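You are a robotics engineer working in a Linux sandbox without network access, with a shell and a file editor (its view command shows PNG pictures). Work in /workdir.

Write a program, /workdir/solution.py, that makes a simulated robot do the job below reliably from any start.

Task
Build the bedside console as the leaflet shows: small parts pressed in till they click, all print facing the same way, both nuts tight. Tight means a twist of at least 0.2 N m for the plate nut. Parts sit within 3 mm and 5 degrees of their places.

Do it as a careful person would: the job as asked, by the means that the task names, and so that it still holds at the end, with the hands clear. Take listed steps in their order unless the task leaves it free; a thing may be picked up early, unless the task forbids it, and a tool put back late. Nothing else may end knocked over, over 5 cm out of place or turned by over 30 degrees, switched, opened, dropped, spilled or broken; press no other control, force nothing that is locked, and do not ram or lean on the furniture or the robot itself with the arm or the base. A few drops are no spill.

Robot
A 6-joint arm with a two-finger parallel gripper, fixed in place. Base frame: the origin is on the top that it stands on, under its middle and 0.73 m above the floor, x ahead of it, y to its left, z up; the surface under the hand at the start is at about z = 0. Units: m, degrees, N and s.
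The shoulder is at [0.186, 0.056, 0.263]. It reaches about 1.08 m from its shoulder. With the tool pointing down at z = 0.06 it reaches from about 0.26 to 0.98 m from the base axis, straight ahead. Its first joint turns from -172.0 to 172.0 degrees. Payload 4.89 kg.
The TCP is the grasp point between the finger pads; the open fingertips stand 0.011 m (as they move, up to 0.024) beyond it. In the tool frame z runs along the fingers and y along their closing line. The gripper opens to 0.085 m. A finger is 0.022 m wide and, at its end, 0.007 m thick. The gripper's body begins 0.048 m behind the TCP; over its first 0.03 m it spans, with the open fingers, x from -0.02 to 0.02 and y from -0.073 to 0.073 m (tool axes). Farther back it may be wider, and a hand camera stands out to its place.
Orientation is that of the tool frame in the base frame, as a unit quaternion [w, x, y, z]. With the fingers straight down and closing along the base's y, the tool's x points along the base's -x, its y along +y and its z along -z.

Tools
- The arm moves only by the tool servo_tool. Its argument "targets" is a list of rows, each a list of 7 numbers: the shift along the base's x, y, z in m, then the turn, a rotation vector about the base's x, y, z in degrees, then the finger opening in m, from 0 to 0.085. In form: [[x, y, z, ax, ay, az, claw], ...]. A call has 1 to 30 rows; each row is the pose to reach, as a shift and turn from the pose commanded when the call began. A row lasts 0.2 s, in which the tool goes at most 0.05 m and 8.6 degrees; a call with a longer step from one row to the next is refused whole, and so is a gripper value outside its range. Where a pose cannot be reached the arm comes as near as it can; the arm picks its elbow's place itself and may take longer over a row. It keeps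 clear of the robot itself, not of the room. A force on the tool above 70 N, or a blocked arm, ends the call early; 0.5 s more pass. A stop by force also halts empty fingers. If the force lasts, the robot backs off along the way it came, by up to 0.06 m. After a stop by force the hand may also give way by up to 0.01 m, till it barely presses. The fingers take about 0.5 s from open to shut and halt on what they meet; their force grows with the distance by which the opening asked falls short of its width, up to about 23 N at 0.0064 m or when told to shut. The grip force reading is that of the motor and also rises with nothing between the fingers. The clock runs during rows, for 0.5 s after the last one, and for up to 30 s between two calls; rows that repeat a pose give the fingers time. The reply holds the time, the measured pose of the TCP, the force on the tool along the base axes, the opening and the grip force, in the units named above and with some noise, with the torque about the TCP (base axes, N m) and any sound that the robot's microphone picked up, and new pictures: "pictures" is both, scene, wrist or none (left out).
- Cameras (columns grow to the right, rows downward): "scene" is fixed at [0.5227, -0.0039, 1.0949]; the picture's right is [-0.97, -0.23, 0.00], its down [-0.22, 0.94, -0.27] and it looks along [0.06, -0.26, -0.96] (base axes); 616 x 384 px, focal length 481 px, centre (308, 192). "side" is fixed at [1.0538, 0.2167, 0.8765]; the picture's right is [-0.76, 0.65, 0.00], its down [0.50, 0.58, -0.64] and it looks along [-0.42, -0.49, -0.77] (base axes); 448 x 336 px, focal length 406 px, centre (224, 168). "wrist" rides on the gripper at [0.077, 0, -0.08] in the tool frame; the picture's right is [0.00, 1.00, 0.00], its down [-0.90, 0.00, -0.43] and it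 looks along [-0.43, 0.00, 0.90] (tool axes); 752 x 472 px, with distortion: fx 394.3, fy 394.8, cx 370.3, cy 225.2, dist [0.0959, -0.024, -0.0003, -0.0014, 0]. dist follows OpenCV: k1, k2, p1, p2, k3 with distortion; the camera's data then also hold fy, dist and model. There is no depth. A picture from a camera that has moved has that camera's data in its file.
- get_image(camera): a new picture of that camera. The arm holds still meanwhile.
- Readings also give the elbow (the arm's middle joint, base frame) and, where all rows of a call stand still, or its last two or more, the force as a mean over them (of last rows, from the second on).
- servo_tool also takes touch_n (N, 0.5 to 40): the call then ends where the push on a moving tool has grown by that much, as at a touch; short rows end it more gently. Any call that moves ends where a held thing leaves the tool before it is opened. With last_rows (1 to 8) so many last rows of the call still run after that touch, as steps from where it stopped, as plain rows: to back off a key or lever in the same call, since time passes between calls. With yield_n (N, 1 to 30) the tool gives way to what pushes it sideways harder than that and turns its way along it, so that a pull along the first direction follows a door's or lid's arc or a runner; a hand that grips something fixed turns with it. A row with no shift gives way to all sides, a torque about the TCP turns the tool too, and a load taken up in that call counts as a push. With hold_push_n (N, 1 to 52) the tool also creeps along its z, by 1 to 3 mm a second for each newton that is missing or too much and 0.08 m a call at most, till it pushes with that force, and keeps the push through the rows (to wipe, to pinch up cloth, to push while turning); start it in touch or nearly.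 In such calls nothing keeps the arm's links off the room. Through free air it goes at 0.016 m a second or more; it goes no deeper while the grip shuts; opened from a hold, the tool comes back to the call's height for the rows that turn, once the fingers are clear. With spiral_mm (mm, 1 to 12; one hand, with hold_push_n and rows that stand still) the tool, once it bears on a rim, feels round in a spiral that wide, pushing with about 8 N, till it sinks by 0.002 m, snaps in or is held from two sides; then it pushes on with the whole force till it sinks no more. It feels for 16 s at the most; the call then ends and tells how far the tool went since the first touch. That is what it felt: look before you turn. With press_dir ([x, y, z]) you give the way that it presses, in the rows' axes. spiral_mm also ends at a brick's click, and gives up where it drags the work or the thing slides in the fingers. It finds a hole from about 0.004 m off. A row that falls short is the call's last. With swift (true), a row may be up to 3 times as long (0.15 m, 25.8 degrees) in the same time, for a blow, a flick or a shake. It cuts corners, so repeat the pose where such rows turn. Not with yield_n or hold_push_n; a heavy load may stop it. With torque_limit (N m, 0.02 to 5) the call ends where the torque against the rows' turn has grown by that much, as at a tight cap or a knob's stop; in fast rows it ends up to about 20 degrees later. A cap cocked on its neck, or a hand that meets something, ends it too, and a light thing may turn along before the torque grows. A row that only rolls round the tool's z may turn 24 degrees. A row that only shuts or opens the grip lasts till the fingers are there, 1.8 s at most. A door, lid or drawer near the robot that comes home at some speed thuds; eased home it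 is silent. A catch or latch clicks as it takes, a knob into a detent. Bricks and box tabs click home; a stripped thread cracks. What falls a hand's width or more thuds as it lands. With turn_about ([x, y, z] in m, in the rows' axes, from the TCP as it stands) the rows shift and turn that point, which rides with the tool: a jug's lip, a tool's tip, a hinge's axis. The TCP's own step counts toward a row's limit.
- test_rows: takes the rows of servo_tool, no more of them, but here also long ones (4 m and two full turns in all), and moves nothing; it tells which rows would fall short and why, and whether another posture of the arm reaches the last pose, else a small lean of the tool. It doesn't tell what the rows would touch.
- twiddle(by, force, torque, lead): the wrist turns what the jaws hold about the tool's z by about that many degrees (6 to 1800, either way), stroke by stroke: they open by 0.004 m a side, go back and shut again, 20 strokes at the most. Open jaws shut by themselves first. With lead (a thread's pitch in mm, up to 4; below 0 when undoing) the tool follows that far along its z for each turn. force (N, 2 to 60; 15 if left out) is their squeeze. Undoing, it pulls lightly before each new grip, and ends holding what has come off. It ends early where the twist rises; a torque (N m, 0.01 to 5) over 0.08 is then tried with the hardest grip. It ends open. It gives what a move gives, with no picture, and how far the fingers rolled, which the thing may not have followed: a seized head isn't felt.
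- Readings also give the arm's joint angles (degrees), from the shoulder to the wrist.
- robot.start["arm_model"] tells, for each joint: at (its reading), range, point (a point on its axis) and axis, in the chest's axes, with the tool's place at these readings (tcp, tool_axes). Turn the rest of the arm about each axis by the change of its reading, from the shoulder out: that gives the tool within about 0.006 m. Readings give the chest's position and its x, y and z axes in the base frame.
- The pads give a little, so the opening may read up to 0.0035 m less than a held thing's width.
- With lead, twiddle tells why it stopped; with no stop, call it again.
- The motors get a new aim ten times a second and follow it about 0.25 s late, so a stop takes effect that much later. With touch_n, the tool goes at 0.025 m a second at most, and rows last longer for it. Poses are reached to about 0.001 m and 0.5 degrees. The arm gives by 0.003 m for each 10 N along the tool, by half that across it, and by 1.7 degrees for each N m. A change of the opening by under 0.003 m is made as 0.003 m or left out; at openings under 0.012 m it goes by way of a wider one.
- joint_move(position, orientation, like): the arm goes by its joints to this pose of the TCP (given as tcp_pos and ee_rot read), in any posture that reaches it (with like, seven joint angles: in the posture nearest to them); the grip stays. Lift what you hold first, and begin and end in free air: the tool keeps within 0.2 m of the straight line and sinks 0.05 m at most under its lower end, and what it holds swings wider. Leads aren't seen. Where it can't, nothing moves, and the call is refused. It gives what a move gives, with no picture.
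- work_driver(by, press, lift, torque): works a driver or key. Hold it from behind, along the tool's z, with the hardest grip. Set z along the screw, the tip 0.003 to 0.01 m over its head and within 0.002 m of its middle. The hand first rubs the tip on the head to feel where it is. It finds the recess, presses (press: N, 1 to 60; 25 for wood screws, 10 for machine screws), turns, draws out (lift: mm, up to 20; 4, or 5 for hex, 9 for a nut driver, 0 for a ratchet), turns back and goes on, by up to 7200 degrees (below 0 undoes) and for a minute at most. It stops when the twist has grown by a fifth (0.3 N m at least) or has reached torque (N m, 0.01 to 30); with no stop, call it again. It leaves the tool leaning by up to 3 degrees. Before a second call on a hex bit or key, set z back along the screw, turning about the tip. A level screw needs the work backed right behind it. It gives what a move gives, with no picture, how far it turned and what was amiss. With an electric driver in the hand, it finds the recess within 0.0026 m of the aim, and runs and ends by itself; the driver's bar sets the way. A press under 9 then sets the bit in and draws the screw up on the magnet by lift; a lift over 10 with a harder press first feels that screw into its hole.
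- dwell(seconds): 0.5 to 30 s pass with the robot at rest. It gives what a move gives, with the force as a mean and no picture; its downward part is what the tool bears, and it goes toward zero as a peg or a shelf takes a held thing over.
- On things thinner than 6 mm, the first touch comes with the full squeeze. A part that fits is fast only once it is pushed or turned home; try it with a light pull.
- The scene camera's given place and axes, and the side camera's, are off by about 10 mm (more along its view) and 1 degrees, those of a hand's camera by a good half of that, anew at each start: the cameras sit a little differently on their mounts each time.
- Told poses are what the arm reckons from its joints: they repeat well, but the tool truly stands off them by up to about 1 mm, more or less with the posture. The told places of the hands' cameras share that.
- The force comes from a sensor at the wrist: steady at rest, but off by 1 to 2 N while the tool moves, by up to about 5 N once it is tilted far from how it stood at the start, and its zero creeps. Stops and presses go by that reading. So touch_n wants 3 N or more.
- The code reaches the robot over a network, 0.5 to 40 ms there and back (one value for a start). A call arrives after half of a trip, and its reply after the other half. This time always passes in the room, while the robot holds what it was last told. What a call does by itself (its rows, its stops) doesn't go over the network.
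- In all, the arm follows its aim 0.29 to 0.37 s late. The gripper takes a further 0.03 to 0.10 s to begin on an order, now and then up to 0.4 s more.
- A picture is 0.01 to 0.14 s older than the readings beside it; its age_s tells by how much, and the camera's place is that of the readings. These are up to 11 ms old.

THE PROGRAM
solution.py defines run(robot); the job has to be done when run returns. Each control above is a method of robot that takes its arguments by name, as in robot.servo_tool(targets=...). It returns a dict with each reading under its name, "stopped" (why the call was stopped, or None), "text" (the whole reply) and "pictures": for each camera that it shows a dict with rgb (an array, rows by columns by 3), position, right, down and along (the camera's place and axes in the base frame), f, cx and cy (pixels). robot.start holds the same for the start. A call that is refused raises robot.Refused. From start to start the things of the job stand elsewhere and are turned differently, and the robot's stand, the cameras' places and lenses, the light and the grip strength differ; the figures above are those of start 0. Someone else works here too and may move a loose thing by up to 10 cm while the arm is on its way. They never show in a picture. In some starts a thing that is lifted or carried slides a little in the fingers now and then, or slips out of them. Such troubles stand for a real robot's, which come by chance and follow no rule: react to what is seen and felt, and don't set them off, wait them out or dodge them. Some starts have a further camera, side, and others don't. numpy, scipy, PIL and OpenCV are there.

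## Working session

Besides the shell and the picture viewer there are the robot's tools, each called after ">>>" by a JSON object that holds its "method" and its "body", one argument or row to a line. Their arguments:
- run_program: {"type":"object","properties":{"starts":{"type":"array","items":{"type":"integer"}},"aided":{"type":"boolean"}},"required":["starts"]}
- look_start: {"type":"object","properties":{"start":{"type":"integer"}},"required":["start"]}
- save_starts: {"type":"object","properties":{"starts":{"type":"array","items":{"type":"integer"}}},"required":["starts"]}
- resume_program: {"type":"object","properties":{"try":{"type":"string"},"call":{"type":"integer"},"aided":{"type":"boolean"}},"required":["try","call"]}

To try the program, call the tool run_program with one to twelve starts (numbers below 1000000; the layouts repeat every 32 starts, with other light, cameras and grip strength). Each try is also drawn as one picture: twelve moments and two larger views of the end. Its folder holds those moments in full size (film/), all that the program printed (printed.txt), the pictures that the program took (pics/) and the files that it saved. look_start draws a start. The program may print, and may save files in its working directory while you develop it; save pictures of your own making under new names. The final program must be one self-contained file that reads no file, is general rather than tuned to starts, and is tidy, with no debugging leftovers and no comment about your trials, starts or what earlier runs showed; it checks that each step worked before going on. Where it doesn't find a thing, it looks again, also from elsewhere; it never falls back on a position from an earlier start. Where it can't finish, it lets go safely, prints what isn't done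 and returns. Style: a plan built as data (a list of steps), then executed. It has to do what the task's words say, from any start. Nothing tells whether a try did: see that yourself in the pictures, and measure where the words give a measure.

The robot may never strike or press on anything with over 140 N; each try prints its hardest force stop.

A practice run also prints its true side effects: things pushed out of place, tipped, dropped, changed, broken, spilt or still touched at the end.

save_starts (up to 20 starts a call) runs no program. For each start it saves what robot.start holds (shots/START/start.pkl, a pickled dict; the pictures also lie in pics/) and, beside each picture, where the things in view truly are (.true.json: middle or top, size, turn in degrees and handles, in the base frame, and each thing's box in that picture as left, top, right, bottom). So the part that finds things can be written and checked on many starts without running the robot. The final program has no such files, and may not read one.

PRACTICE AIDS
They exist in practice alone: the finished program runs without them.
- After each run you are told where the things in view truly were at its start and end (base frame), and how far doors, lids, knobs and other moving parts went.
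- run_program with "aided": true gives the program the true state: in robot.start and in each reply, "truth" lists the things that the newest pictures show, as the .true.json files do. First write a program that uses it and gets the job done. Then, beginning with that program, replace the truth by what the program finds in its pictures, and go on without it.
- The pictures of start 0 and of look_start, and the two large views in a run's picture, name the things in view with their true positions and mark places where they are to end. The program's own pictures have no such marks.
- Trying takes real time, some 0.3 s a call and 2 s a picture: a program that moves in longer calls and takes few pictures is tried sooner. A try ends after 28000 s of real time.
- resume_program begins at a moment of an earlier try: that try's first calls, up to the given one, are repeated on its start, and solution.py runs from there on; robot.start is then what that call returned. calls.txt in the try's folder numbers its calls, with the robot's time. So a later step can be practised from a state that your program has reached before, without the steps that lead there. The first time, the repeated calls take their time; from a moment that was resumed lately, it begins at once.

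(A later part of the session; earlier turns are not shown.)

```bash
cd /workdir; cat src/a_head.py src/b_kit.py src/c_camera.py
```

```text
"""Builds the bedside console: small parts, surround, face plate, dimmer cap and nuts.

The hand camera is calibrated on the chassis, the loose parts are found by fitting edge
models to its pictures, and the steps of PLAN are then carried out and checked one by one.
Poses are 4x4 matrices in metres; the kit's drawings are in millimetres.
"""
import contextlib
import functools
import itertools
from dataclasses import dataclass, field

import cv2
import numpy as np
from scipy.spatial.transform import Rotation

MM = 1e-3


class Failure(Exception):
    """The job cannot go on; the text says why."""


class Trouble(Failure):
    """Something did not work out, but may be tried again."""


# ---------------------------------------------------------------- poses

def frame(x=0.0, y=0.0, z=0.0, yaw=0.0):
    """A shift, and a turn about the vertical in degrees."""
    c, s = np.cos(np.radians(yaw)), np.sin(np.radians(yaw))
    return np.array([[c, -s, 0, x], [s, c, 0, y], [0, 0, 1, z], [0, 0, 0, 1.0]])


def twist(six):
    """The pose of a shift and a rotation vector in radians."""
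    pose = np.eye(4)
    pose[:3, :3] = cv2.Rodrigues(np.array(six[3:], float))[0]
    pose[:3, 3] = six[:3]
    return pose


def pitched(degrees):
    return twist([0, 0, 0, 0, np.radians(degrees), 0])


def rolled(degrees):
    return twist([0, 0, 0, np.radians(degrees), 0, 0])


def inverse(pose):
    result = np.eye(4)
    result[:3, :3] = pose[:3, :3].T
    result[:3, 3] = -pose[:3, :3].T @ pose[:3, 3]
    return result


def apply(pose, points):
    return np.asarray(points) @ pose[:3, :3].T + pose[:3, 3]


def raised(pose, height):
    return frame(z=height) @ pose


def turn_between(a, b):
    """The rotation vector in degrees, about the base axes, that takes pose a to pose b."""
    return np.degrees(cv2.Rodrigues(b[:3, :3] @ a[:3, :3].T)[0].ravel())


def distance(a, b):
    return np.linalg.norm(a[:3, 3] - b[:3, 3])


def yaw_of(pose):
    return np.degrees(np.arctan2(pose[1, 0], pose[0, 0]))


def tilt_of(pose):
    """How far the pose's z axis is from pointing up, in degrees."""
    return np.degrees(np.arccos(np.clip(pose[2, 2], -1, 1)))


def wrap(degrees):
    return (degrees + 180) % 360 - 180


def unit(vectors):
    return vectors / (np.linalg.norm(vectors, axis=-1, keepdims=True) + 1e-12)


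def box(x0, x1, y0, y1, z0, z1):
    """A box given in millimetres, as its pose and half sizes."""
    low, high = np.array([x0, y0, z0]) * MM, np.array([x1, y1, z1]) * MM
    return frame(*(low + high) / 2), (high - low) / 2


def post(x, y, radius, z0, z1):
    """Boxes that make up an upright round post, given in millimetres."""
    piece = box(-radius, radius, -0.42 * radius, 0.42 * radius, z0, z1)
    return [placed(frame(x * MM, y * MM, yaw=turn), [piece])[0] for turn in (0, 45, 90, 135)]


def placed(pose, boxes):
    return [(pose @ own, half) for own, half in boxes]


def in_boxes(boxes, points):
    """The points in each box's own axes, by box, axis and point, and the boxes' half sizes."""
    poses = np.array([pose for pose, _ in boxes])
    halves = np.array([half for _, half in boxes])
    return poses[:, :3, :3].transpose(0, 2, 1) @ (points.T - poses[:, :3, 3:]), halves[..., None]


def clearance(balls, boxes):
    """The least gap between balls (rows of x, y, z, radius) and boxes."""
    if not boxes:
        return np.inf
    local, half = in_boxes(boxes, balls[:, :3])
    out = np.abs(local) - half
    gaps = np.linalg.norm(np.maximum(out, 0), axis=1) + np.minimum(out.max(1), 0)
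    return (gaps - balls[:, 3]).min()


def hidden(points, eye, boxes):
    """Which points have a box between them and the eye."""
    if not boxes or not len(points):
        return np.zeros(len(points), bool)
    start, half = in_boxes(boxes, points + 2.5 * MM * unit(eye - points))
    ray = in_boxes(boxes, eye[None])[0] - start + 1e-12
    first, second = (-half - start) / ray, (half - start) / ray
    enter, leave = np.minimum(first, second).max(1), np.maximum(first, second).min(1)
    return ((enter < leave) & (leave > 0) & (enter < 1)).any(0)
# ---------------------------------------------------------------- the kit

# An edge model has a row for each sample: its place, the edge's direction, the normals of the
# two faces that meet there, the way to its brighter side if known, and whether it shows only
# as an outline.
PLACE, ALONG, FACE_A, FACE_B, BRIGHT, OUTLINE = (
    slice(0, 3), slice(3, 6), slice(6, 9), slice(9, 12), slice(12, 15), 15)
NORMAL, COLOUR = slice(3, 6), slice(6, 9)   # the same for a colour sample, after its place
UP = np.array([0.0, 0.0, 1.0])


def edge(start, end, face_a, face_b, step, bright=(0, 0, 0), outline=False):
    length = np.linalg.norm(end - start)
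    count = max(1, int(length / step))
    return [np.r_[(start + (end - start) * (k + 1) / (count + 1)) * MM, (end - start) / length,
                  face_a, face_b, bright, outline] for k in range(count)]


def oblong(width, depth, z, x=0.0, y=0.0):
    return np.array([[x + u * width / 2, y + v * depth / 2, z]
                     for u, v in ((-1, -1), (1, -1), (1, 1), (-1, 1))])


def circle(diameter, z, step=15):
    angles = np.radians(np.arange(0, 360, step))
    return np.c_[diameter / 2 * np.cos(angles), diameter / 2 * np.sin(angles), np.full(len(angles), z)]


def loft(rings, step=3.0):
    """The edges of a solid through these rings, from the lowest up."""
    count = len(rings[0])
    sides = [unit(np.cross(np.roll(low, -1, 0) - low, high - low))
             for low, high in zip(rings, rings[1:])]
    faces = [np.tile(-UP, (count, 1))] + sides + [np.tile(UP, (count, 1))]
    rows = []
    for level, ring in enumerate(rings):
        for k in range(count):
            rows += edge(ring[k - 1], ring[k], faces[level][k - 1], faces[level + 1][k - 1], step)
            if level < len(sides) and rings[level + 1][k, 2] - ring[k, 2] > step:
                rows += edge(ring[k], rings[level + 1][k], sides[level][k - 1], sides[level][k],
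                             step, outline=count > 4)
    return rows


def rim(ring, step, facing=0, bright=0):
    """A level ring of edges. It shows where its outer (facing 1) or inner (-1) wall does, or
    from anywhere above (0), and is brighter outside (bright 1) or inside (-1)."""
    rows = []
    for start, end in zip(np.roll(ring, 1, 0), ring):
        out = unit(np.cross(end - start, UP))
        face = unit(facing * out - 0.08 * UP) if facing else UP
        rows += edge(start, end, face, face, step, bright * out)
    return rows


def edges_at(pose, edges):
    """An edge model brought to a pose."""
    turned = edges[:, :OUTLINE].reshape(-1, 5, 3) @ pose[:3, :3].T
    turned[:, 0] += pose[:3, 3]
    return np.c_[turned.reshape(-1, OUTLINE), edges[:, OUTLINE]]


def walls(width, depth, thickness, z0, z1, x=0.0, y=0.0):
    """Four boxes round an opening."""
    x0, x1, y0, y1 = x - width / 2, x + width / 2, y - depth / 2, y + depth / 2
    return [box(x0 - thickness, x1 + thickness, y0 - thickness, y0, z0, z1),
            box(x0 - thickness, x1 + thickness, y1, y1 + thickness, z0, z1),
            box(x0 - thickness, x0, y0, y1, z0, z1), box(x1, x1 + thickness, y0, y1, z0, z1)]


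def spots(ring, normal, colour):
    """Colour samples on a level face, as rows of place, normal and colour."""
    middle = ring.mean(0)
    places = (ring + np.roll(ring, 1, 0)) / 2 if len(ring) == 4 else ring[len(ring) // 8::len(ring) // 4]
    return [np.r_[(0.6 * place + 0.4 * middle) * MM, normal, colour]
            for place in (middle, *places, *ring[::len(ring) // 4])]


def solid(colour, *rings):
    """A piece of a part: its edges, its colour samples and its bounds."""
    low, high = max(zip(rings, rings[1:]), key=lambda pair: (pair[1] - pair[0])[:, 2].max())
    skin = spots(rings[0], -UP, colour) + spots(rings[-1], UP, colour)
    for k in range(0, len(low), 1 if len(low) == 4 else 2):
        normal = unit(np.cross(low[k] - low[k - 1], high[k] - low[k]))
        for u, v in itertools.product((0.25, 0.75) if len(low) == 4 else (0.5,), (0.3, 0.7)):
            level = (1 - v) * low + v * high
            skin.append(np.r_[(u * level[k] + (1 - u) * level[k - 1]) * MM, normal, colour])
    return loft(rings), skin, np.vstack(rings)


def mark(colour, ring, bright=0):
    """A flat piece on top of a part."""
    return rim(ring, 3, 0, bright), spots(ring, UP, colour), ring


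def housing(colour, width, depth, top):
    """A block that is bevelled at both ends."""
    return solid(colour, oblong(width - 1.7, depth - 1.7, 0), oblong(width, depth, 1.5),
                 oblong(width, depth, top - 1.5), oblong(width - 1.7, depth - 1.7, top))


def rails(colour, edges, ring):
    """The only piece of a large part: these edges, and colour samples along a ring on its top."""
    return edges, [np.r_[row[PLACE], UP, colour] for row in rim(ring, 8)], ring


@dataclass(eq=False)
class Kind:
    """A kind of part. Its own axes: x as its print reads, z up from the middle of its foot.
    Colours are given with the room's as (1, 1, 1)."""
    name: str
    size: tuple             # width, depth and height in mm
    top: float              # height of its top face in mm
    grip: float             # height of the fingertips in mm
    colour: tuple           # as seen from straight above
    pieces: list            # later ones cover the earlier
    symmetry: int = 360     # turns by this many degrees change nothing; 0 for a round part
    label: tuple = None     # x, y, width and depth of some print, and the axis across its strokes
    boxes: list = None

    def __post_init__(self):
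        width, depth, height = self.size
        self.large = width > 100
        self.edges = np.vstack([edges for edges, _, _ in self.pieces])
        self.skin = np.zeros((0, 9))
        for _, skin, bounds in self.pieces:
            places = self.skin[:, PLACE] / MM
            covered = ((places > bounds.min(0) - 1) & (places < bounds.max(0) + 1)).all(1)
            self.skin = np.vstack([self.skin[~covered], skin])
        self.skin = self.skin[(self.skin[:, NORMAL] @ UP > -0.9) | (self.skin[:, PLACE] @ UP < MM)]
        self.boxes = self.boxes or [box(-width / 2, width / 2, -depth / 2, depth / 2, 0, height)]
        self.centre = np.array([0, 0, self.top / 2 * MM])
        self.hull = self.edges[:, PLACE]
        if self.large:
            self.core = self.boxes
        elif self.symmetry:
            self.core = [box(1 - width / 2, width / 2 - 1, 1 - depth / 2, depth / 2 - 1, 1, self.top - 1)]
        else:
            self.core = post(0, 0, width / 2 - 2, 1, self.top - 2)

    def rests(self):
        """The part lying flat over the origin: upright, on each of its sides, and upside down."""
        for turn in (np.eye(4), pitched(90), pitched(-90), rolled(90), rolled(-90), rolled(180)):
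            x, y, _ = apply(turn, self.centre)
            yield frame(-x, -y, -apply(turn, self.hull)[:, 2].min()) @ turn


def switch(name, colour):
    rocker = oblong(17, 26, 32.3, 0, 3.6)
    return Kind(name, (22, 36, 38), 33, 12, 1.15 * np.array(colour) + 0.1,
                [housing(colour, 22, 36, 32.3), mark(PALE, oblong(19.4, 7, 32.5, 0, -13)),
                 solid(colour, rocker, rocker + np.outer([0.7, 0.7, 5.4, 5.4], UP))],
                label=(0, -13.5, 13, 3.5, 0),
                boxes=[box(-11, 11, -18, 18, 0, 32.3), box(-8.5, 8.5, 0, 17, 32.3, 37.7)])


PALE, DARK, BRASS = (1.0, 1.04, 1.14), (0.17, 0.18, 0.2), (0.7, 0.58, 0.25)
TEAK, GILT = (0.77, 0.5, 0.25), (0.95, 0.9, 0.5)
DECK, RIM_TOP, STUD_TOP, STUD_X = 16.0, 24.3, 57.0, 126.5
SOCKETS = {  # x, y, width and depth on the chassis, and the colour of the socket's floor
    "clock module": (-83, 35, 60, 32, (60, 62, 70)),
    "charging module": (-32, 35, 22, 32, (170, 175, 175)),
    "block battery": (12, 35, 46, 26, (165, 150, 35)),
    "left relay": (56, 35, 19, 28, (165, 100, 45)),
    "right relay": (85, 35, 19, 28, (165, 100, 45)),
    "white switch": (-101, -33, 22, 36, (170, 175, 185)),
    "blue switch": (-65, -33, 22, 36, (35, 70, 160)),
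    "red switch": (-29, -33, 22, 36, (150, 35, 40)),
    "green switch": (7, -33, 22, 36, (35, 125, 70)),
    "dimmer module": (54, -33, 36, 36, (170, 175, 175)),
    "fuse": (100, -33, 19, 9, (90, 45, 130)),
}
WINDOWS = [SOCKETS[name][:4] for name in SOCKETS if name.endswith(("module", "switch"))]

CHASSIS_EDGES = np.array(
    rim(oblong(298.3, 135, DECK), 12, -1, 1)
    + [row for x, y, w, d, _ in SOCKETS.values()
       for row in rim(oblong(w + 6.6, d + 6.6, DECK, x, y), 6, 1, 1)
       + rim(oblong(w + 3.7, d + 3.7, RIM_TOP, x, y), 6, -1, 1)
       + rim(oblong(w + 1.3, d + 1.3, DECK, x, y), 6, -1, -1)])
SOCKET_WALLS = [wall for x, y, w, d, _ in SOCKETS.values()
                for wall in walls(w + 1.3, d + 1.3, 2.6, DECK, RIM_TOP, x, y)]
SOCKET_BLOCK = [box(-119, 116, -55, 55, DECK, RIM_TOP)]
CHASSIS_BOXES = [box(-150, 150, -68, 68, 0, DECK)] + [
    box(x - 4, x + 4, -4, 4, DECK, STUD_TOP) for x in (-STUD_X, STUD_X)]

FUSE = Kind("fuse", (19, 9, 23), 22.5, 10, (0.88, 0.56, 1.2),
            [solid((0.6, 0.6, 0.6), oblong(18.4, 8.6, 0), oblong(18.4, 8.6, 8)),
             solid((0.6, 0.33, 0.8), oblong(18.8, 9, 8), oblong(18.8, 9, 21.5), oblong(17.4, 7.6, 22.6))],
            180)
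BATTERY = Kind("block battery", (46, 26, 18), 17.3, 10, (1.28, 1.09, 0.35),
               [housing((1.0, 0.85, 0.28), 46, 25.8, 17.3)], label=(-7.5, 0, 6, 12, 1))
RELAY = Kind("relay", (19, 28, 24), 23.5, 10, (1.2, 0.7, 0.28),
             [solid(DARK, oblong(17.2, 26.2, 0), oblong(18.8, 27.8, 1.5), oblong(18.8, 27.8, 5.4)),
              solid((0.9, 0.5, 0.18), oblong(17.6, 26.6, 5.4), oblong(17.4, 26.4, 23.3))], 180)
CLOCK = Kind("clock module", (60, 32, 36), 35, 12, (0.65, 0.73, 0.72),
             [housing((0.22, 0.24, 0.27), 60, 32, 35.1),
              mark((0.65, 0.73, 0.7), oblong(50.8, 19.5, 35.4, 0, 2.5), -1)], label=(0, -12, 34, 3, 0))
CHARGER = Kind("charging module", (22, 32, 36), 35, 12, PALE,
               [housing(PALE, 22, 32, 35.2), mark(DARK, oblong(13, 5.5, 35.3, 0, 9), 1),
                mark(DARK, oblong(13, 5.5, 35.3), 1)], label=(0, 9, 8, 9, 1))
DIMMER = Kind("dimmer module", (36, 36, 44), 32.5, 12, (1.3, 1.35, 1.6),
              [housing(PALE, 36, 36, 32.5),
               solid((0.85, 0.85, 0.9), circle(5.8, 32.5, step=45), circle(5.6, 43.2, step=45))],
              90, boxes=[box(-18, 18, -18, 18, 0, 32.5), box(-3, 3, -3, 3, 32.5, 44)])
WHITE = switch("white switch", PALE)
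BLUE = switch("blue switch", (0.28, 0.5, 1.1))
RED = switch("red switch", (0.9, 0.3, 0.33))
GREEN = switch("green switch", (0.3, 0.7, 0.45))
CAP = Kind("dimmer cap", (30, 30, 17), 16.5, 4, (1.15, 1.02, 0.6),
           [solid(DARK, circle(30, 0), circle(30, 14), circle(26.5, 16.5)),
            mark((1.05, 0.9, 0.5), circle(20.6, 16.8), -1)], 0)
NUT = Kind("plate nut", (27, 27, 20), 15, 3, (0.85, 0.73, 0.37),
           [solid(BRASS, circle(26, 0), circle(26, 14)), solid(BRASS, circle(21, 14), circle(18.2, 17.5))], 0)
SURROUND = Kind("teak surround", (300, 136, 26), 25, 14, TEAK,
                [rails(TEAK, loft([oblong(300.3, 136.2, 0), oblong(300.3, 136.2, 25.3)], 10)
                       + rim(oblong(281.4, 117, 25.3), 10) + rim(oblong(281.4, 117, 0), 10, -1),
                       oblong(290.5, 126.5, 25.3))],
                180, boxes=walls(281, 117, 9.5, 0, 26))
PLATE = Kind("face plate", (300, 136, 24), 3, 8, GILT,
             [rails(GILT, rim(oblong(300, 136, 3), 10)
                    + [row for x, y, w, d in WINDOWS for z, facing in ((3, 1), (0, -1))
                       for row in rim(oblong(w + 2.4, d + 2.4, z, x, y), 5, facing)],
                    oblong(280, 120, 3))],
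             boxes=[box(-150, 150, -68, 68, 0, 3), box(-44, 44, -2, 6, 3, 24)])

# ---------------------------------------------------------------- pictures

def finger_length(opening):
    """How far the fingertips stand beyond the TCP."""
    return np.interp(opening, [0, 0.012, 0.025, 0.04, 0.055, 0.07, 0.085],
                     [0.0244, 0.0246, 0.0243, 0.0228, 0.0203, 0.0166, 0.011])


def finger_hulls(opening):
    """Corners, in the tool frame, of convex pieces that enclose the two fingers."""
    gap, tip = opening / 2, finger_length(opening)
    pieces = [[(0.011, gap, tip), (0.011, gap + 0.007, tip), (0.011, gap, tip - 0.038)],
              [(0.008, gap + 0.011, tip - 0.002), (0.008, gap + 0.015, tip - 0.03),
               (0.011, gap + 0.007, tip - 0.038)],
              [(0.02, gap + 0.002, tip - 0.034), (0.02, gap + 0.02, tip - 0.03),
               (0.014, gap + 0.038, tip - 0.033), (0.014, 0.08, -0.06), (0.02, gap / 2, -0.05)]]
    return [np.array([(u * x, v * y, z) for x, y, z in piece for u in (-1, 1)])
            for piece in pieces for v in (-1, 1)]


class Shot:
    """A picture without its distortion, with its camera and the pixels that show the room."""

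    def __init__(self, picture, mount=np.eye(4), tool=None, opening=None):
        self.lens = np.array([[picture["f"], 0, picture["cx"]],
                              [0, picture.get("fy", picture["f"]), picture["cy"]], [0, 0, 1]])
        rgb = np.asarray(picture["rgb"], np.uint8)
        self.size = rgb.shape[1::-1]
        maps = cv2.initUndistortRectifyMap(self.lens, np.array(picture.get("dist", [0.0] * 5)),
                                           None, self.lens, self.size, cv2.CV_32FC1)
        self.rgb = cv2.remap(rgb, *maps, cv2.INTER_CUBIC, borderMode=cv2.BORDER_REPLICATE)
        self.inside = cv2.remap(np.ones(rgb.shape[:2], np.uint8), *maps, cv2.INTER_NEAREST)
        u, _, v = np.linalg.svd(np.array([picture[k] for k in ("right", "down", "along")]).T)
        self.told = np.eye(4)
        self.told[:3, :3], self.told[:3, 3] = u @ v, picture["position"]
        self.tool, self.opening = tool, opening
        self.remount(mount)

    def remount(self, mount):
        """Sets how the camera truly stands off its told pose."""
        self.pose = self.told @ mount
        self.eye = self.pose[:3, 3]
        free = self.inside.copy()
        if self.tool is not None:
            for hull in finger_hulls(self.opening):
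                corners = self.project(apply(self.tool, hull)).round().astype(np.int32)
                cv2.fillConvexPoly(free, cv2.convexHull(corners), 0)
        self.free = cv2.erode(free, np.ones((7, 7), np.uint8), borderValue=0)

    def pixels(self, points):
        """Where points given in the camera's axes fall."""
        flat = points[..., :2] / np.maximum(points[..., 2:], 0.01)
        return flat * self.lens[[0, 1], [0, 1]] + self.lens[:2, 2]

    def project(self, points):
        return self.pixels(apply(inverse(self.pose), points))

    def cells(self, pixels):
        """Rows and columns of the nearest pixels within the picture."""
        return tuple(np.clip(pixels[..., k] + 0.5, 0, self.size[k] - 1).astype(int) for k in (1, 0))

    def shows(self, pixels):
        return self.free[self.cells(pixels)] > 0

    def sees(self, points, cover):
        return self.shows(self.project(points)) & ~hidden(points, self.eye, cover)

    def plan(self, pose, half, pitch):
        """The picture laid on the plane z = 0 of a pose, within these half sizes, with rows
        along its y and columns along its x, and the cells that it covers."""
        size = tuple(2 * int(round(h / pitch)) + 1 for h in half)
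        cells = np.array([[pitch, 0, -pitch * (size[0] // 2)], [0, pitch, -pitch * (size[1] // 2)],
                          [0, 0, 0], [0, 0, 1]])
        to_pixels = self.lens @ (inverse(self.pose) @ pose)[:3] @ cells
        blur = 0.4 * pitch * self.lens[0, 0] / max(abs(apply(inverse(pose), self.eye)[2]), 0.05)
        rgb = cv2.GaussianBlur(self.rgb, (0, 0), blur) if blur > 0.5 else self.rgb
        image = cv2.warpPerspective(rgb, to_pixels, size, flags=cv2.INTER_LINEAR
                                    | cv2.WARP_INVERSE_MAP, borderMode=cv2.BORDER_REPLICATE)
        covered = cv2.warpPerspective(self.free, to_pixels, size, flags=cv2.WARP_INVERSE_MAP) > 0
        ahead = (to_pixels[2, 0] * np.arange(size[0]) + to_pixels[2, 2]
                 + to_pixels[2, 1] * np.arange(size[1])[:, None]) > 0
        return image, covered & ahead

    def match(self, edges, to_camera, reach, cover):
        """Seeks each visible edge sample within `reach` pixels, across its direction."""
        eye = inverse(to_camera)[:3, 3]
        sight = eye - edges[:, PLACE]
        a, b = ((edges[:, face] * sight).sum(1) > 0 for face in (FACE_A, FACE_B))
        edges = edges[np.where(edges[:, OUTLINE] > 0, a ^ b, a | b)]
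        edges = edges[self.shows(self.pixels(apply(to_camera, edges[:, PLACE])))]
        edges = edges[~hidden(edges[:, PLACE], eye, cover)]
        if not len(edges):
            return Matches(self, np.zeros((0, 3)), np.zeros((0, 2)), np.zeros((0, 2)), np.zeros(0))
        at, ahead, bright = (self.pixels(apply(to_camera, edges[:, PLACE] + MM * shift))
                             for shift in (0, edges[:, ALONG], edges[:, BRIGHT]))
        along = unit(ahead - at)
        across = along[:, ::-1] * [-1, 1]
        steps = np.arange(-reach - 1, reach + 1.01, 0.5)
        line = at[:, None] + steps[:, None] * across[:, None]
        profile = sum(np.sqrt(cv2.remap(self.rgb, (line + k * along[:, None]).astype(np.float32),
                                        None, cv2.INTER_CUBIC).astype(np.float32))
                      for k in (-2, -1, 0, 1, 2)) / 5
        change = profile[:, 2:] - profile[:, :-2]
        slope = np.linalg.norm(change, axis=2)
        slope *= change.sum(2) * ((bright - at) * across).sum(1)[:, None] >= 0
        left, middle, right = slope[:, :-2], slope[:, 1:-1], slope[:, 2:]
        steps = steps[2:-2]
        merit = ((middle >= left) & (middle > right)) * middle / (middle + 1.0) * np.exp(
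            -(steps / reach) ** 2)
        best = np.arange(len(edges)), merit.argmax(1)
        left, middle, right = left[best], middle[best], right[best]
        offset = steps[best[1]] + 0.25 * (left - right) / np.minimum(left - 2 * middle + right, -1e-6)
        strength = (merit[best] > 0) * middle ** 2 / (middle ** 2 + 0.3 ** 2)
        return Matches(self, edges[:, PLACE], at + np.clip(offset, -reach, reach)[:, None] * across,
                       across, strength)


@dataclass
class Matches:
    """Model points and the edges found for them in one shot."""
    shot: Shot
    points: np.ndarray
    found: np.ndarray
    across: np.ndarray
    strength: np.ndarray

    def misses(self, to_camera):
        return ((self.shot.pixels(apply(to_camera, self.points)) - self.found) * self.across).sum(1)


def adjust(matches, to_cameras, values, spread, tolerance):
    """Robust least squares: the values, each expected within its spread of zero, for which
    the model-to-camera poses to_cameras(values) best explain the matches."""
    def misses(trial):
        return np.concatenate([m.misses(pose) for m, pose in zip(matches, to_cameras(trial))])

    strength = np.concatenate([m.strength for m in matches])
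    free = np.flatnonzero(spread)
    scale = np.eye(len(values))[free] * np.asarray(spread)[free, None]
    now = misses(values)
    slopes = np.array([(misses(values + 0.01 * row) - now) / 0.01 for row in scale]).T
    prior, step = values[free] / np.asarray(spread)[free], np.zeros(len(free))
    for _ in range(6):
        weight = strength / (1 + ((now + slopes @ step) / tolerance) ** 2)
        step = -np.linalg.solve((slopes.T * weight) @ slopes + np.eye(len(free)),
                                (slopes.T * weight) @ now + prior)
    return values + step @ scale


def support(matches, to_cameras, tolerance=1.0):
    """The share of the visible samples that lie on an edge, and how many are visible."""
    good = np.concatenate([m.strength * np.exp(-0.5 * (m.misses(pose) / tolerance) ** 2)
                           for m, pose in zip(matches, to_cameras)])
    return good.sum() / (len(good) + 3), len(good)


IN_PLANE = np.array([0.01, 0.01, 0, 0, 0, 0.2])     # how far a fit may shift and turn a thing
FREE = np.array([0.01, 0.01, 0.01, 0.2, 0.2, 0.2])


def fit(edges, guess, shots, own=(), others=(), spread=IN_PLANE, reaches=(6, 4, 3, 2, 2)):
    """The pose near a guess at which an edge model fits the shots, its support and how many of
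    its samples show. `own` boxes move with the model and `others` stand in the room;
    both may hide edges."""
    def moved(values):
        return pivot @ twist(values) @ inverse(pivot) @ guess

    def to_cameras(values):
        pose = moved(values)
        return [inverse(shot.pose) @ pose for shot in shots]

    values, pivot = np.zeros(6), frame(*apply(guess, edges[:, PLACE].mean(0)))
    cover = list(own) + placed(inverse(guess), others)
    for reach in reaches:
        matches = [shot.match(edges, pose, reach, cover)
                   for shot, pose in zip(shots, to_cameras(values))]
        values = adjust(matches, to_cameras, values, spread, max(0.5, reach / 3))
    return (moved(values), *support(matches, to_cameras(values)))


# ---------------------------------------------------------------- finding the chassis

def tints(rgb):
    """Colour features that change little with the light."""
    red, green, blue = np.moveaxis(np.log(np.asarray(rgb, np.float32) + 12), -1, 0)
    return np.stack([red - green, blue - green, 0.4 * (red + green + blue) / 3], axis=-1)


def chassis_pattern(pitch, fitted):
    """The chassis from above, with these kinds of part on these seats."""
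    image = np.full((161, 321, 3), (150, 155, 160), np.uint8)
    image[12:149, 10:311] = (80, 90, 108)
    for x, y, width, depth, colour in SOCKETS.values():
        for border, shade in ((3, 35), (-1, colour)):
            u, v = width // 2 + border, depth // 2 + border
            image[80 + y - v:81 + y + v, 160 + x - u:161 + x + u] = shade
    for kind, seat in sorted(fitted, key=lambda pair: pair[1][2, 3] + pair[0].top * MM):
        for pose, half in placed(seat, kind.boxes):
            corners = apply(pose, oblong(*2 * half[:2], 0))[:, :2] / MM + (160, 80)
            cv2.fillConvexPoly(image, corners.round().astype(np.int32), np.multiply(kind.colour, 150))
    step = int(round(pitch / MM))
    return tints(cv2.GaussianBlur(image, (0, 0), step / 2)[::step, ::step])


def spot_chassis(shot, near, radius, turns, pitch, fitted=()):
    """Where, round a pose, a shot looks most like the chassis: likeness and pose."""
    pattern = chassis_pattern(pitch, fitted)
    level = min(0.018 + 0.003 * len(fitted), 0.045)
    best = (-1.0, near)
    for turn in turns:
        axes = near @ frame(yaw=turn)
        image, covered = shot.plan(raised(axes, level), (radius + 0.16, radius + 0.08), pitch)
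        image[~covered] = np.median(shot.rgb, axis=(0, 1))
        likeness = cv2.matchTemplate(tints(image), pattern, cv2.TM_CCOEFF_NORMED)
        _, peak, _, (u, v) = cv2.minMaxLoc(likeness)
        if peak > best[0]:
            rows, columns = likeness.shape
            best = (peak, axes @ frame((u - columns // 2) * pitch, (v - rows // 2) * pitch))
    return best


def calibrate(shots, sightings):
    """The chassis's pose and the hand camera's mount from several shots of the chassis and
    its rough pose in each, and the support that these have."""
    guess = sightings[0]

    def to_cameras(values):
        chassis, mount = guess @ twist(values[:6]), twist(values[6:])
        return [inverse(shot.told @ mount) @ chassis for shot in shots]

    spread = np.array([0.03, 0.03, 0.001, 0, 0, 0.1] + [0.007] * 3 + [0.012] * 3)
    corners = np.repeat(oblong(120, 50, DECK + 3) * MM, 2, axis=0)
    matches = [Matches(shot, corners, shot.project(apply(pose, corners)), np.tile(np.eye(2), (4, 1)),
                       np.ones(8)) for shot, pose in zip(shots, sightings)]
    values = np.zeros(12)
    for tolerance in (30, 5):
        values = adjust(matches, to_cameras, values, spread, tolerance)
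    for reach in (7, 5, 4, 3, 2, 2, 2):
        matches = [shot.match(CHASSIS_EDGES, pose, reach, SOCKET_WALLS)
                   for shot, pose in zip(shots, to_cameras(values))]
        values = adjust(matches, to_cameras, values, spread, max(0.5, reach / 4))
    return guess @ twist(values[:6]), twist(values[6:]), support(matches, to_cameras(values))[0]
```

```bash
cd /workdir; cat src/d_arm.py
```

```text
# ---------------------------------------------------------------- the arm's shape and reach

FIRST_JOINT = np.array([0.06, 0.0, 0.263])
UPPER_ARM, FOREARM = 0.425, 0.392
STAND_BOXES = ([box(-110, 160, -215, 135, 55, 105)] + post(-70, -170, 31, 105, 1000)
               + post(60, 0, 80, 105, 150) + post(60, 0, 66, 150, 330))


def tool_pose(point, yaw, lean=0.0, side=0.0):
    """The tool at a point, pointing down with its camera on the side opposite `yaw`, then
    tipped toward `yaw` and sideways."""
    return frame(*point, yaw) @ rolled(side) @ pitched(180 - lean)


def heading(tool):
    return np.degrees(np.arctan2(-tool[0, 1], tool[1, 1]))


def bearing(pose):
    """Direction in degrees and distance of a pose from the first joint."""
    x, y = pose[:2, 3] - FIRST_JOINT[:2]
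    return np.degrees(np.arctan2(y, x)), np.hypot(x, y)


def posture(tool):
    """The first and the last joint's angles and balls round the links; None if out of reach."""
    wrist = tool[:3, 3] - 0.242 * tool[:3, 2]
    x, y, _ = wrist - FIRST_JOINT
    if np.hypot(x, y) < 0.15:
        return None
    swing = np.arctan2(y, x) - np.arcsin(0.134 / np.hypot(x, y))
    ahead = np.array([np.cos(swing), np.sin(swing), 0])
    left = np.array([-ahead[1], ahead[0], 0])
    pivot = unit(np.cross(left, tool[:3, 2]))
    roll = np.degrees(np.arctan2(-pivot @ tool[:3, 1], pivot @ tool[:3, 0]))
    knuckle = wrist + 0.1 * pivot
    out, up = (knuckle - FIRST_JOINT) @ ahead, knuckle[2] - FIRST_JOINT[2]
    span = np.hypot(out, up)
    if not 0.153 < span < 0.815 or out < 0.11 or abs(roll) > 172 or abs(swing) > np.radians(165):
        return None
    rise = np.arctan2(up, out) + np.arccos(
        (span ** 2 + UPPER_ARM ** 2 - FOREARM ** 2) / (2 * UPPER_ARM * span))
    elbow = FIRST_JOINT + UPPER_ARM * (np.cos(rise) * ahead + np.sin(rise) * UP)
    links = [(elbow + 0.138 * left, elbow - 0.01 * left, 0.065, 3),
             (elbow + 0.007 * left, knuckle - 0.127 * left, 0.048, 12),
             (knuckle - 0.145 * left, knuckle, 0.05, 5), (knuckle + 0.015 * pivot, wrist, 0.05, 4),
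             (wrist - 0.015 * tool[:3, 2], wrist + 0.1 * tool[:3, 2], 0.048, 4)]
    balls = np.vstack([np.c_[np.linspace(a, b, count), np.full(count, radius)]
                       for a, b, radius, count in links])
    return np.degrees(swing), roll, balls


@functools.lru_cache(maxsize=None)
def hand_balls(opening):
    """Balls round the fingers, their linkage, the gripper's body and the camera."""
    gap, tip = opening / 2, finger_length(opening)
    side = [(x, gap + 0.0035, tip - 0.003 - z, 0.0035)
            for x in (-0.008, -0.003, 0.003, 0.008) for z in np.arange(0, 0.034, 0.0055)]
    side += [(x, gap + 0.007 + z / 7, tip - z, 0.004)
             for x in (-0.004, 0.004) for z in np.arange(0.007, 0.034, 0.006)]
    side += [(x, gap + y, tip - 0.046, 0.012) for x in (-0.008, 0.008) for y in (0.012, 0.026)]
    side += [(0, y, -0.062, 0.018) for y in (0.01, 0.035, 0.056)]
    body = [(0, 0, z, 0.042) for z in (-0.09, -0.115, -0.14)]
    body += [(0.083, 0, -0.092, 0.024), (0.055, 0, -0.11, 0.022), (-0.045, 0, -0.09, 0.026)]
    return np.array(side + [(x, -y, z, r) for x, y, z, r in side] + body)


def balls_in(boxes):
    """Balls that fill boxes."""
    rows = []
    for pose, half in boxes:
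        radius = max(half.min(), 0.005)
        axes = [np.linspace(-max(h - radius, 0), max(h - radius, 0), int(h / max(radius, 0.01)) + 1)
                for h in half]
        rows += [(*apply(pose, point), radius) for point in itertools.product(*axes)]
    return np.array(rows)


def balls_at(pose, balls):
    return np.c_[apply(pose, balls[:, :3]), balls[:, 3]]


def room_for(tool, carried, obstacles):
    """The least gap to the obstacles of the balls that the tool carries and, less a further
    allowance, of the arm; negative in a collision or out of reach."""
    arm = posture(tool)
    if arm is None:
        return -1.0
    balls = np.vstack([balls_at(tool, carried), arm[2] + [0, 0, 0, 0.008]])
    return min(clearance(balls, obstacles), (balls[:, 2] - balls[:, 3]).min() + 0.002)


def between(start, goal, share):
    pose = twist([0, 0, 0, *np.radians(turn_between(start, goal)) * share]) @ start
    pose[:3, 3] = start[:3, 3] + share * (goal[:3, 3] - start[:3, 3])
    return pose


def line(start, goal, pace=0.04, turn_pace=7.0):
    """Poses along the straight way to a goal, at most one pace apart."""
    turn = np.linalg.norm(turn_between(start, goal))
    count = int(max(distance(start, goal) / pace, turn / turn_pace)) + 1
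    return [between(start, goal, (k + 1) / count) for k in range(count)]


def polar(tool):
    """A tool pose as bearing, distance, height, heading, lean and sideways lean."""
    lean, side = np.degrees([np.arctan2(-tool[2, 0], -tool[2, 2]), np.arcsin(tool[2, 1])])
    return np.array([*bearing(tool), tool[2, 3], heading(tool), lean, side])


def from_polar(direction, radius, height, *angles):
    x, y, _ = FIRST_JOINT + apply(frame(yaw=direction), [radius, 0, 0])
    return tool_pose((x, y, height), *angles)


def sweep(start, goal, speed):
    """Poses on an arc round the first joint, the hand turning the way that its joint allows."""
    (swing_a, roll_a, _), (swing_b, roll_b, _) = posture(start), posture(goal)
    first = polar(start)
    change = polar(goal) - first
    turn = swing_b - swing_a - (roll_b - roll_a)
    change[3] = turn + wrap(change[3] - turn)
    length = np.linalg.norm([np.radians(change[0]) * (first[1] + max(change[1], 0)), *change[1:3]])
    count = int(max(length / 0.042, np.linalg.norm(change[3:]) / 7.0) / speed) + 1
    return [from_polar(*first + share * change) for share in np.linspace(0, 1, count + 1)[1:-1]] + [goal]


def lifted(tool, height, nearest=0.0, farthest=np.inf):
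    """The tool brought up to a height and within a range of distances, drawn in or pushed out
    further if its reach demands that."""
    direction, radius, z, *angles = polar(tool)
    for shift in sorted(np.arange(-0.2, 0.2, 0.01), key=abs):
        pose = from_polar(direction, np.clip(radius, nearest, farthest) + shift, max(z, height), *angles)
        if posture(pose):
            return pose
    return None


def route(start, goal, carried, obstacles, speed=1.0):
    """A free way between two poses over the lowest height that has one, or None."""
    least = min(0.012, *(room_for(end, carried, obstacles) for end in (start, goal))) - 0.002
    for_arm = min(0.02, *(room_for(end, carried[:0], obstacles) for end in (start, goal))) - 0.002
    padded = carried + [0, 0, 0, 0.02 - for_arm]
    heights = (0.0, 0.07, 0.085, 0.1, 0.115, 0.13, 0.16, 0.2, 0.28, 0.36, 0.44)
    for height, distances in itertools.product(heights, ((0, np.inf), (0.42, 0.8))):
        first, last = lifted(start, height, *distances), lifted(goal, height, *distances)
        if first is None or last is None or not posture(goal):
            continue
        across = sweep(first, last, speed)
        if any(room_for(pose, padded, obstacles) < for_arm for pose in across):
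            continue
        up, down = line(start, first, 0.04 * speed), line(last, goal, 0.03 * speed)
        if all(room_for(pose, carried, obstacles) >= least for pose in up[:-1] + down[:-1]):
            poses = [start] + up + across + down
            return [b for a, b in zip(poses, poses[1:]) if np.abs(a - b).max() > 1e-6] or [goal]
    return None


# ---------------------------------------------------------------- moving the arm

class Arm:
    """Sends poses to the robot and keeps its last readings."""

    def __init__(self, robot):
        self.robot, self.sounds = robot, ""
        self.read(robot.start)
        self.aim, self.opening = self.pose, min(self.width, 0.085)

    def read(self, reply):
        self.reply = reply
        w, *axis = unit(np.array(reply["ee_rot"], float))
        turn = unit(np.array(axis)) * 2 * np.arctan2(np.linalg.norm(axis), w)
        self.pose = twist([*reply["tcp_pos"], *turn])
        self.width = reply["grip_width"]
        self.force, self.torque = np.array(reply["contact_force"]), np.array(reply["torque"])
        self.sounds += "".join(row for row in reply["text"].splitlines() if row.startswith("heard"))
        return reply

    def rows(self, poses):
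        rows, last = [], np.zeros(3)
        for pose in poses:
            turn = turn_between(self.aim, pose)
            last = min(turn, turn - 360 * unit(turn), key=lambda way: np.linalg.norm(way - last))
            rows.append([*map(float, pose[:3, 3] - self.aim[:3, 3]), *map(float, last),
                         float(self.opening)])
        return rows

    def can_reach(self, poses):
        spaced = poses[::-1][::len(poses) // 20 + 1][::-1]
        return not self.robot.test_rows(targets=self.rows(spaced)).get("would fall short")

    def send(self, poses, **options):
        """One call through these poses; tells why it stopped early, if it did."""
        try:
            reply = self.read(self.robot.servo_tool(targets=self.rows(poses), **options))
        except self.robot.Refused as refusal:
            raise Trouble(f"a move was refused: {refusal}") from refusal
        self.aim = self.pose if reply["stopped"] else poses[-1]
        return reply["stopped"]

    def follow(self, poses):
        """Goes through free air."""
        for first in range(0, len(poses), 22):
            stopped = self.send(poses[first:first + 22])
            if stopped:
                raise Trouble(stopped)
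        self.settle(poses[-1], 2 * MM, 1.0)
        if distance(self.pose, poses[-1]) > 5 * MM:
            raise Trouble("the arm fell short of its goal")

    def settle(self, goal, within=0.5 * MM, degrees=0.4):
        """Corrects the pose in free air till the readings agree with the goal."""
        for _ in range(5):
            off, turn = distance(self.pose, goal), np.linalg.norm(turn_between(self.pose, goal))
            if off < within and turn < degrees:
                return
            far = distance(self.pose, self.aim) > 1.3 * MM
            self.aim = self.pose if far else between(self.aim, self.pose, 0.5)
            stopped = self.send(line(self.aim, goal, 0.02, 4)[:20] + [goal])
            if stopped:
                raise Trouble(stopped)

    def go(self, goal, pace=0.03):
        self.follow(line(self.aim, goal, pace))

    def feel(self, goal, force):
        """Goes gently toward a goal; tells whether something was in the way."""
        return bool(self.send(line(self.aim, goal, 0.004), touch_n=force))

    def set_fingers(self, opening):
        self.opening = min(opening, 0.085)
        self.send([self.aim])

    def push(self, force, rows=1, **options):
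        """Pushes along the tool till it sinks no more, and takes the load off again."""
        self.send([self.aim] * rows, hold_push_n=force, **options)
        reached = self.pose
        if not self.reply["stopped"]:
            self.aim = reached @ frame(z=0.32 * MM * max(0.0, -self.force @ reached[:3, 2]))
            self.send(line(self.aim, reached, 0.005))

    def picture(self):
        self.send([self.aim], pictures="wrist")
        return self.reply["pictures"]["wrist"]
```

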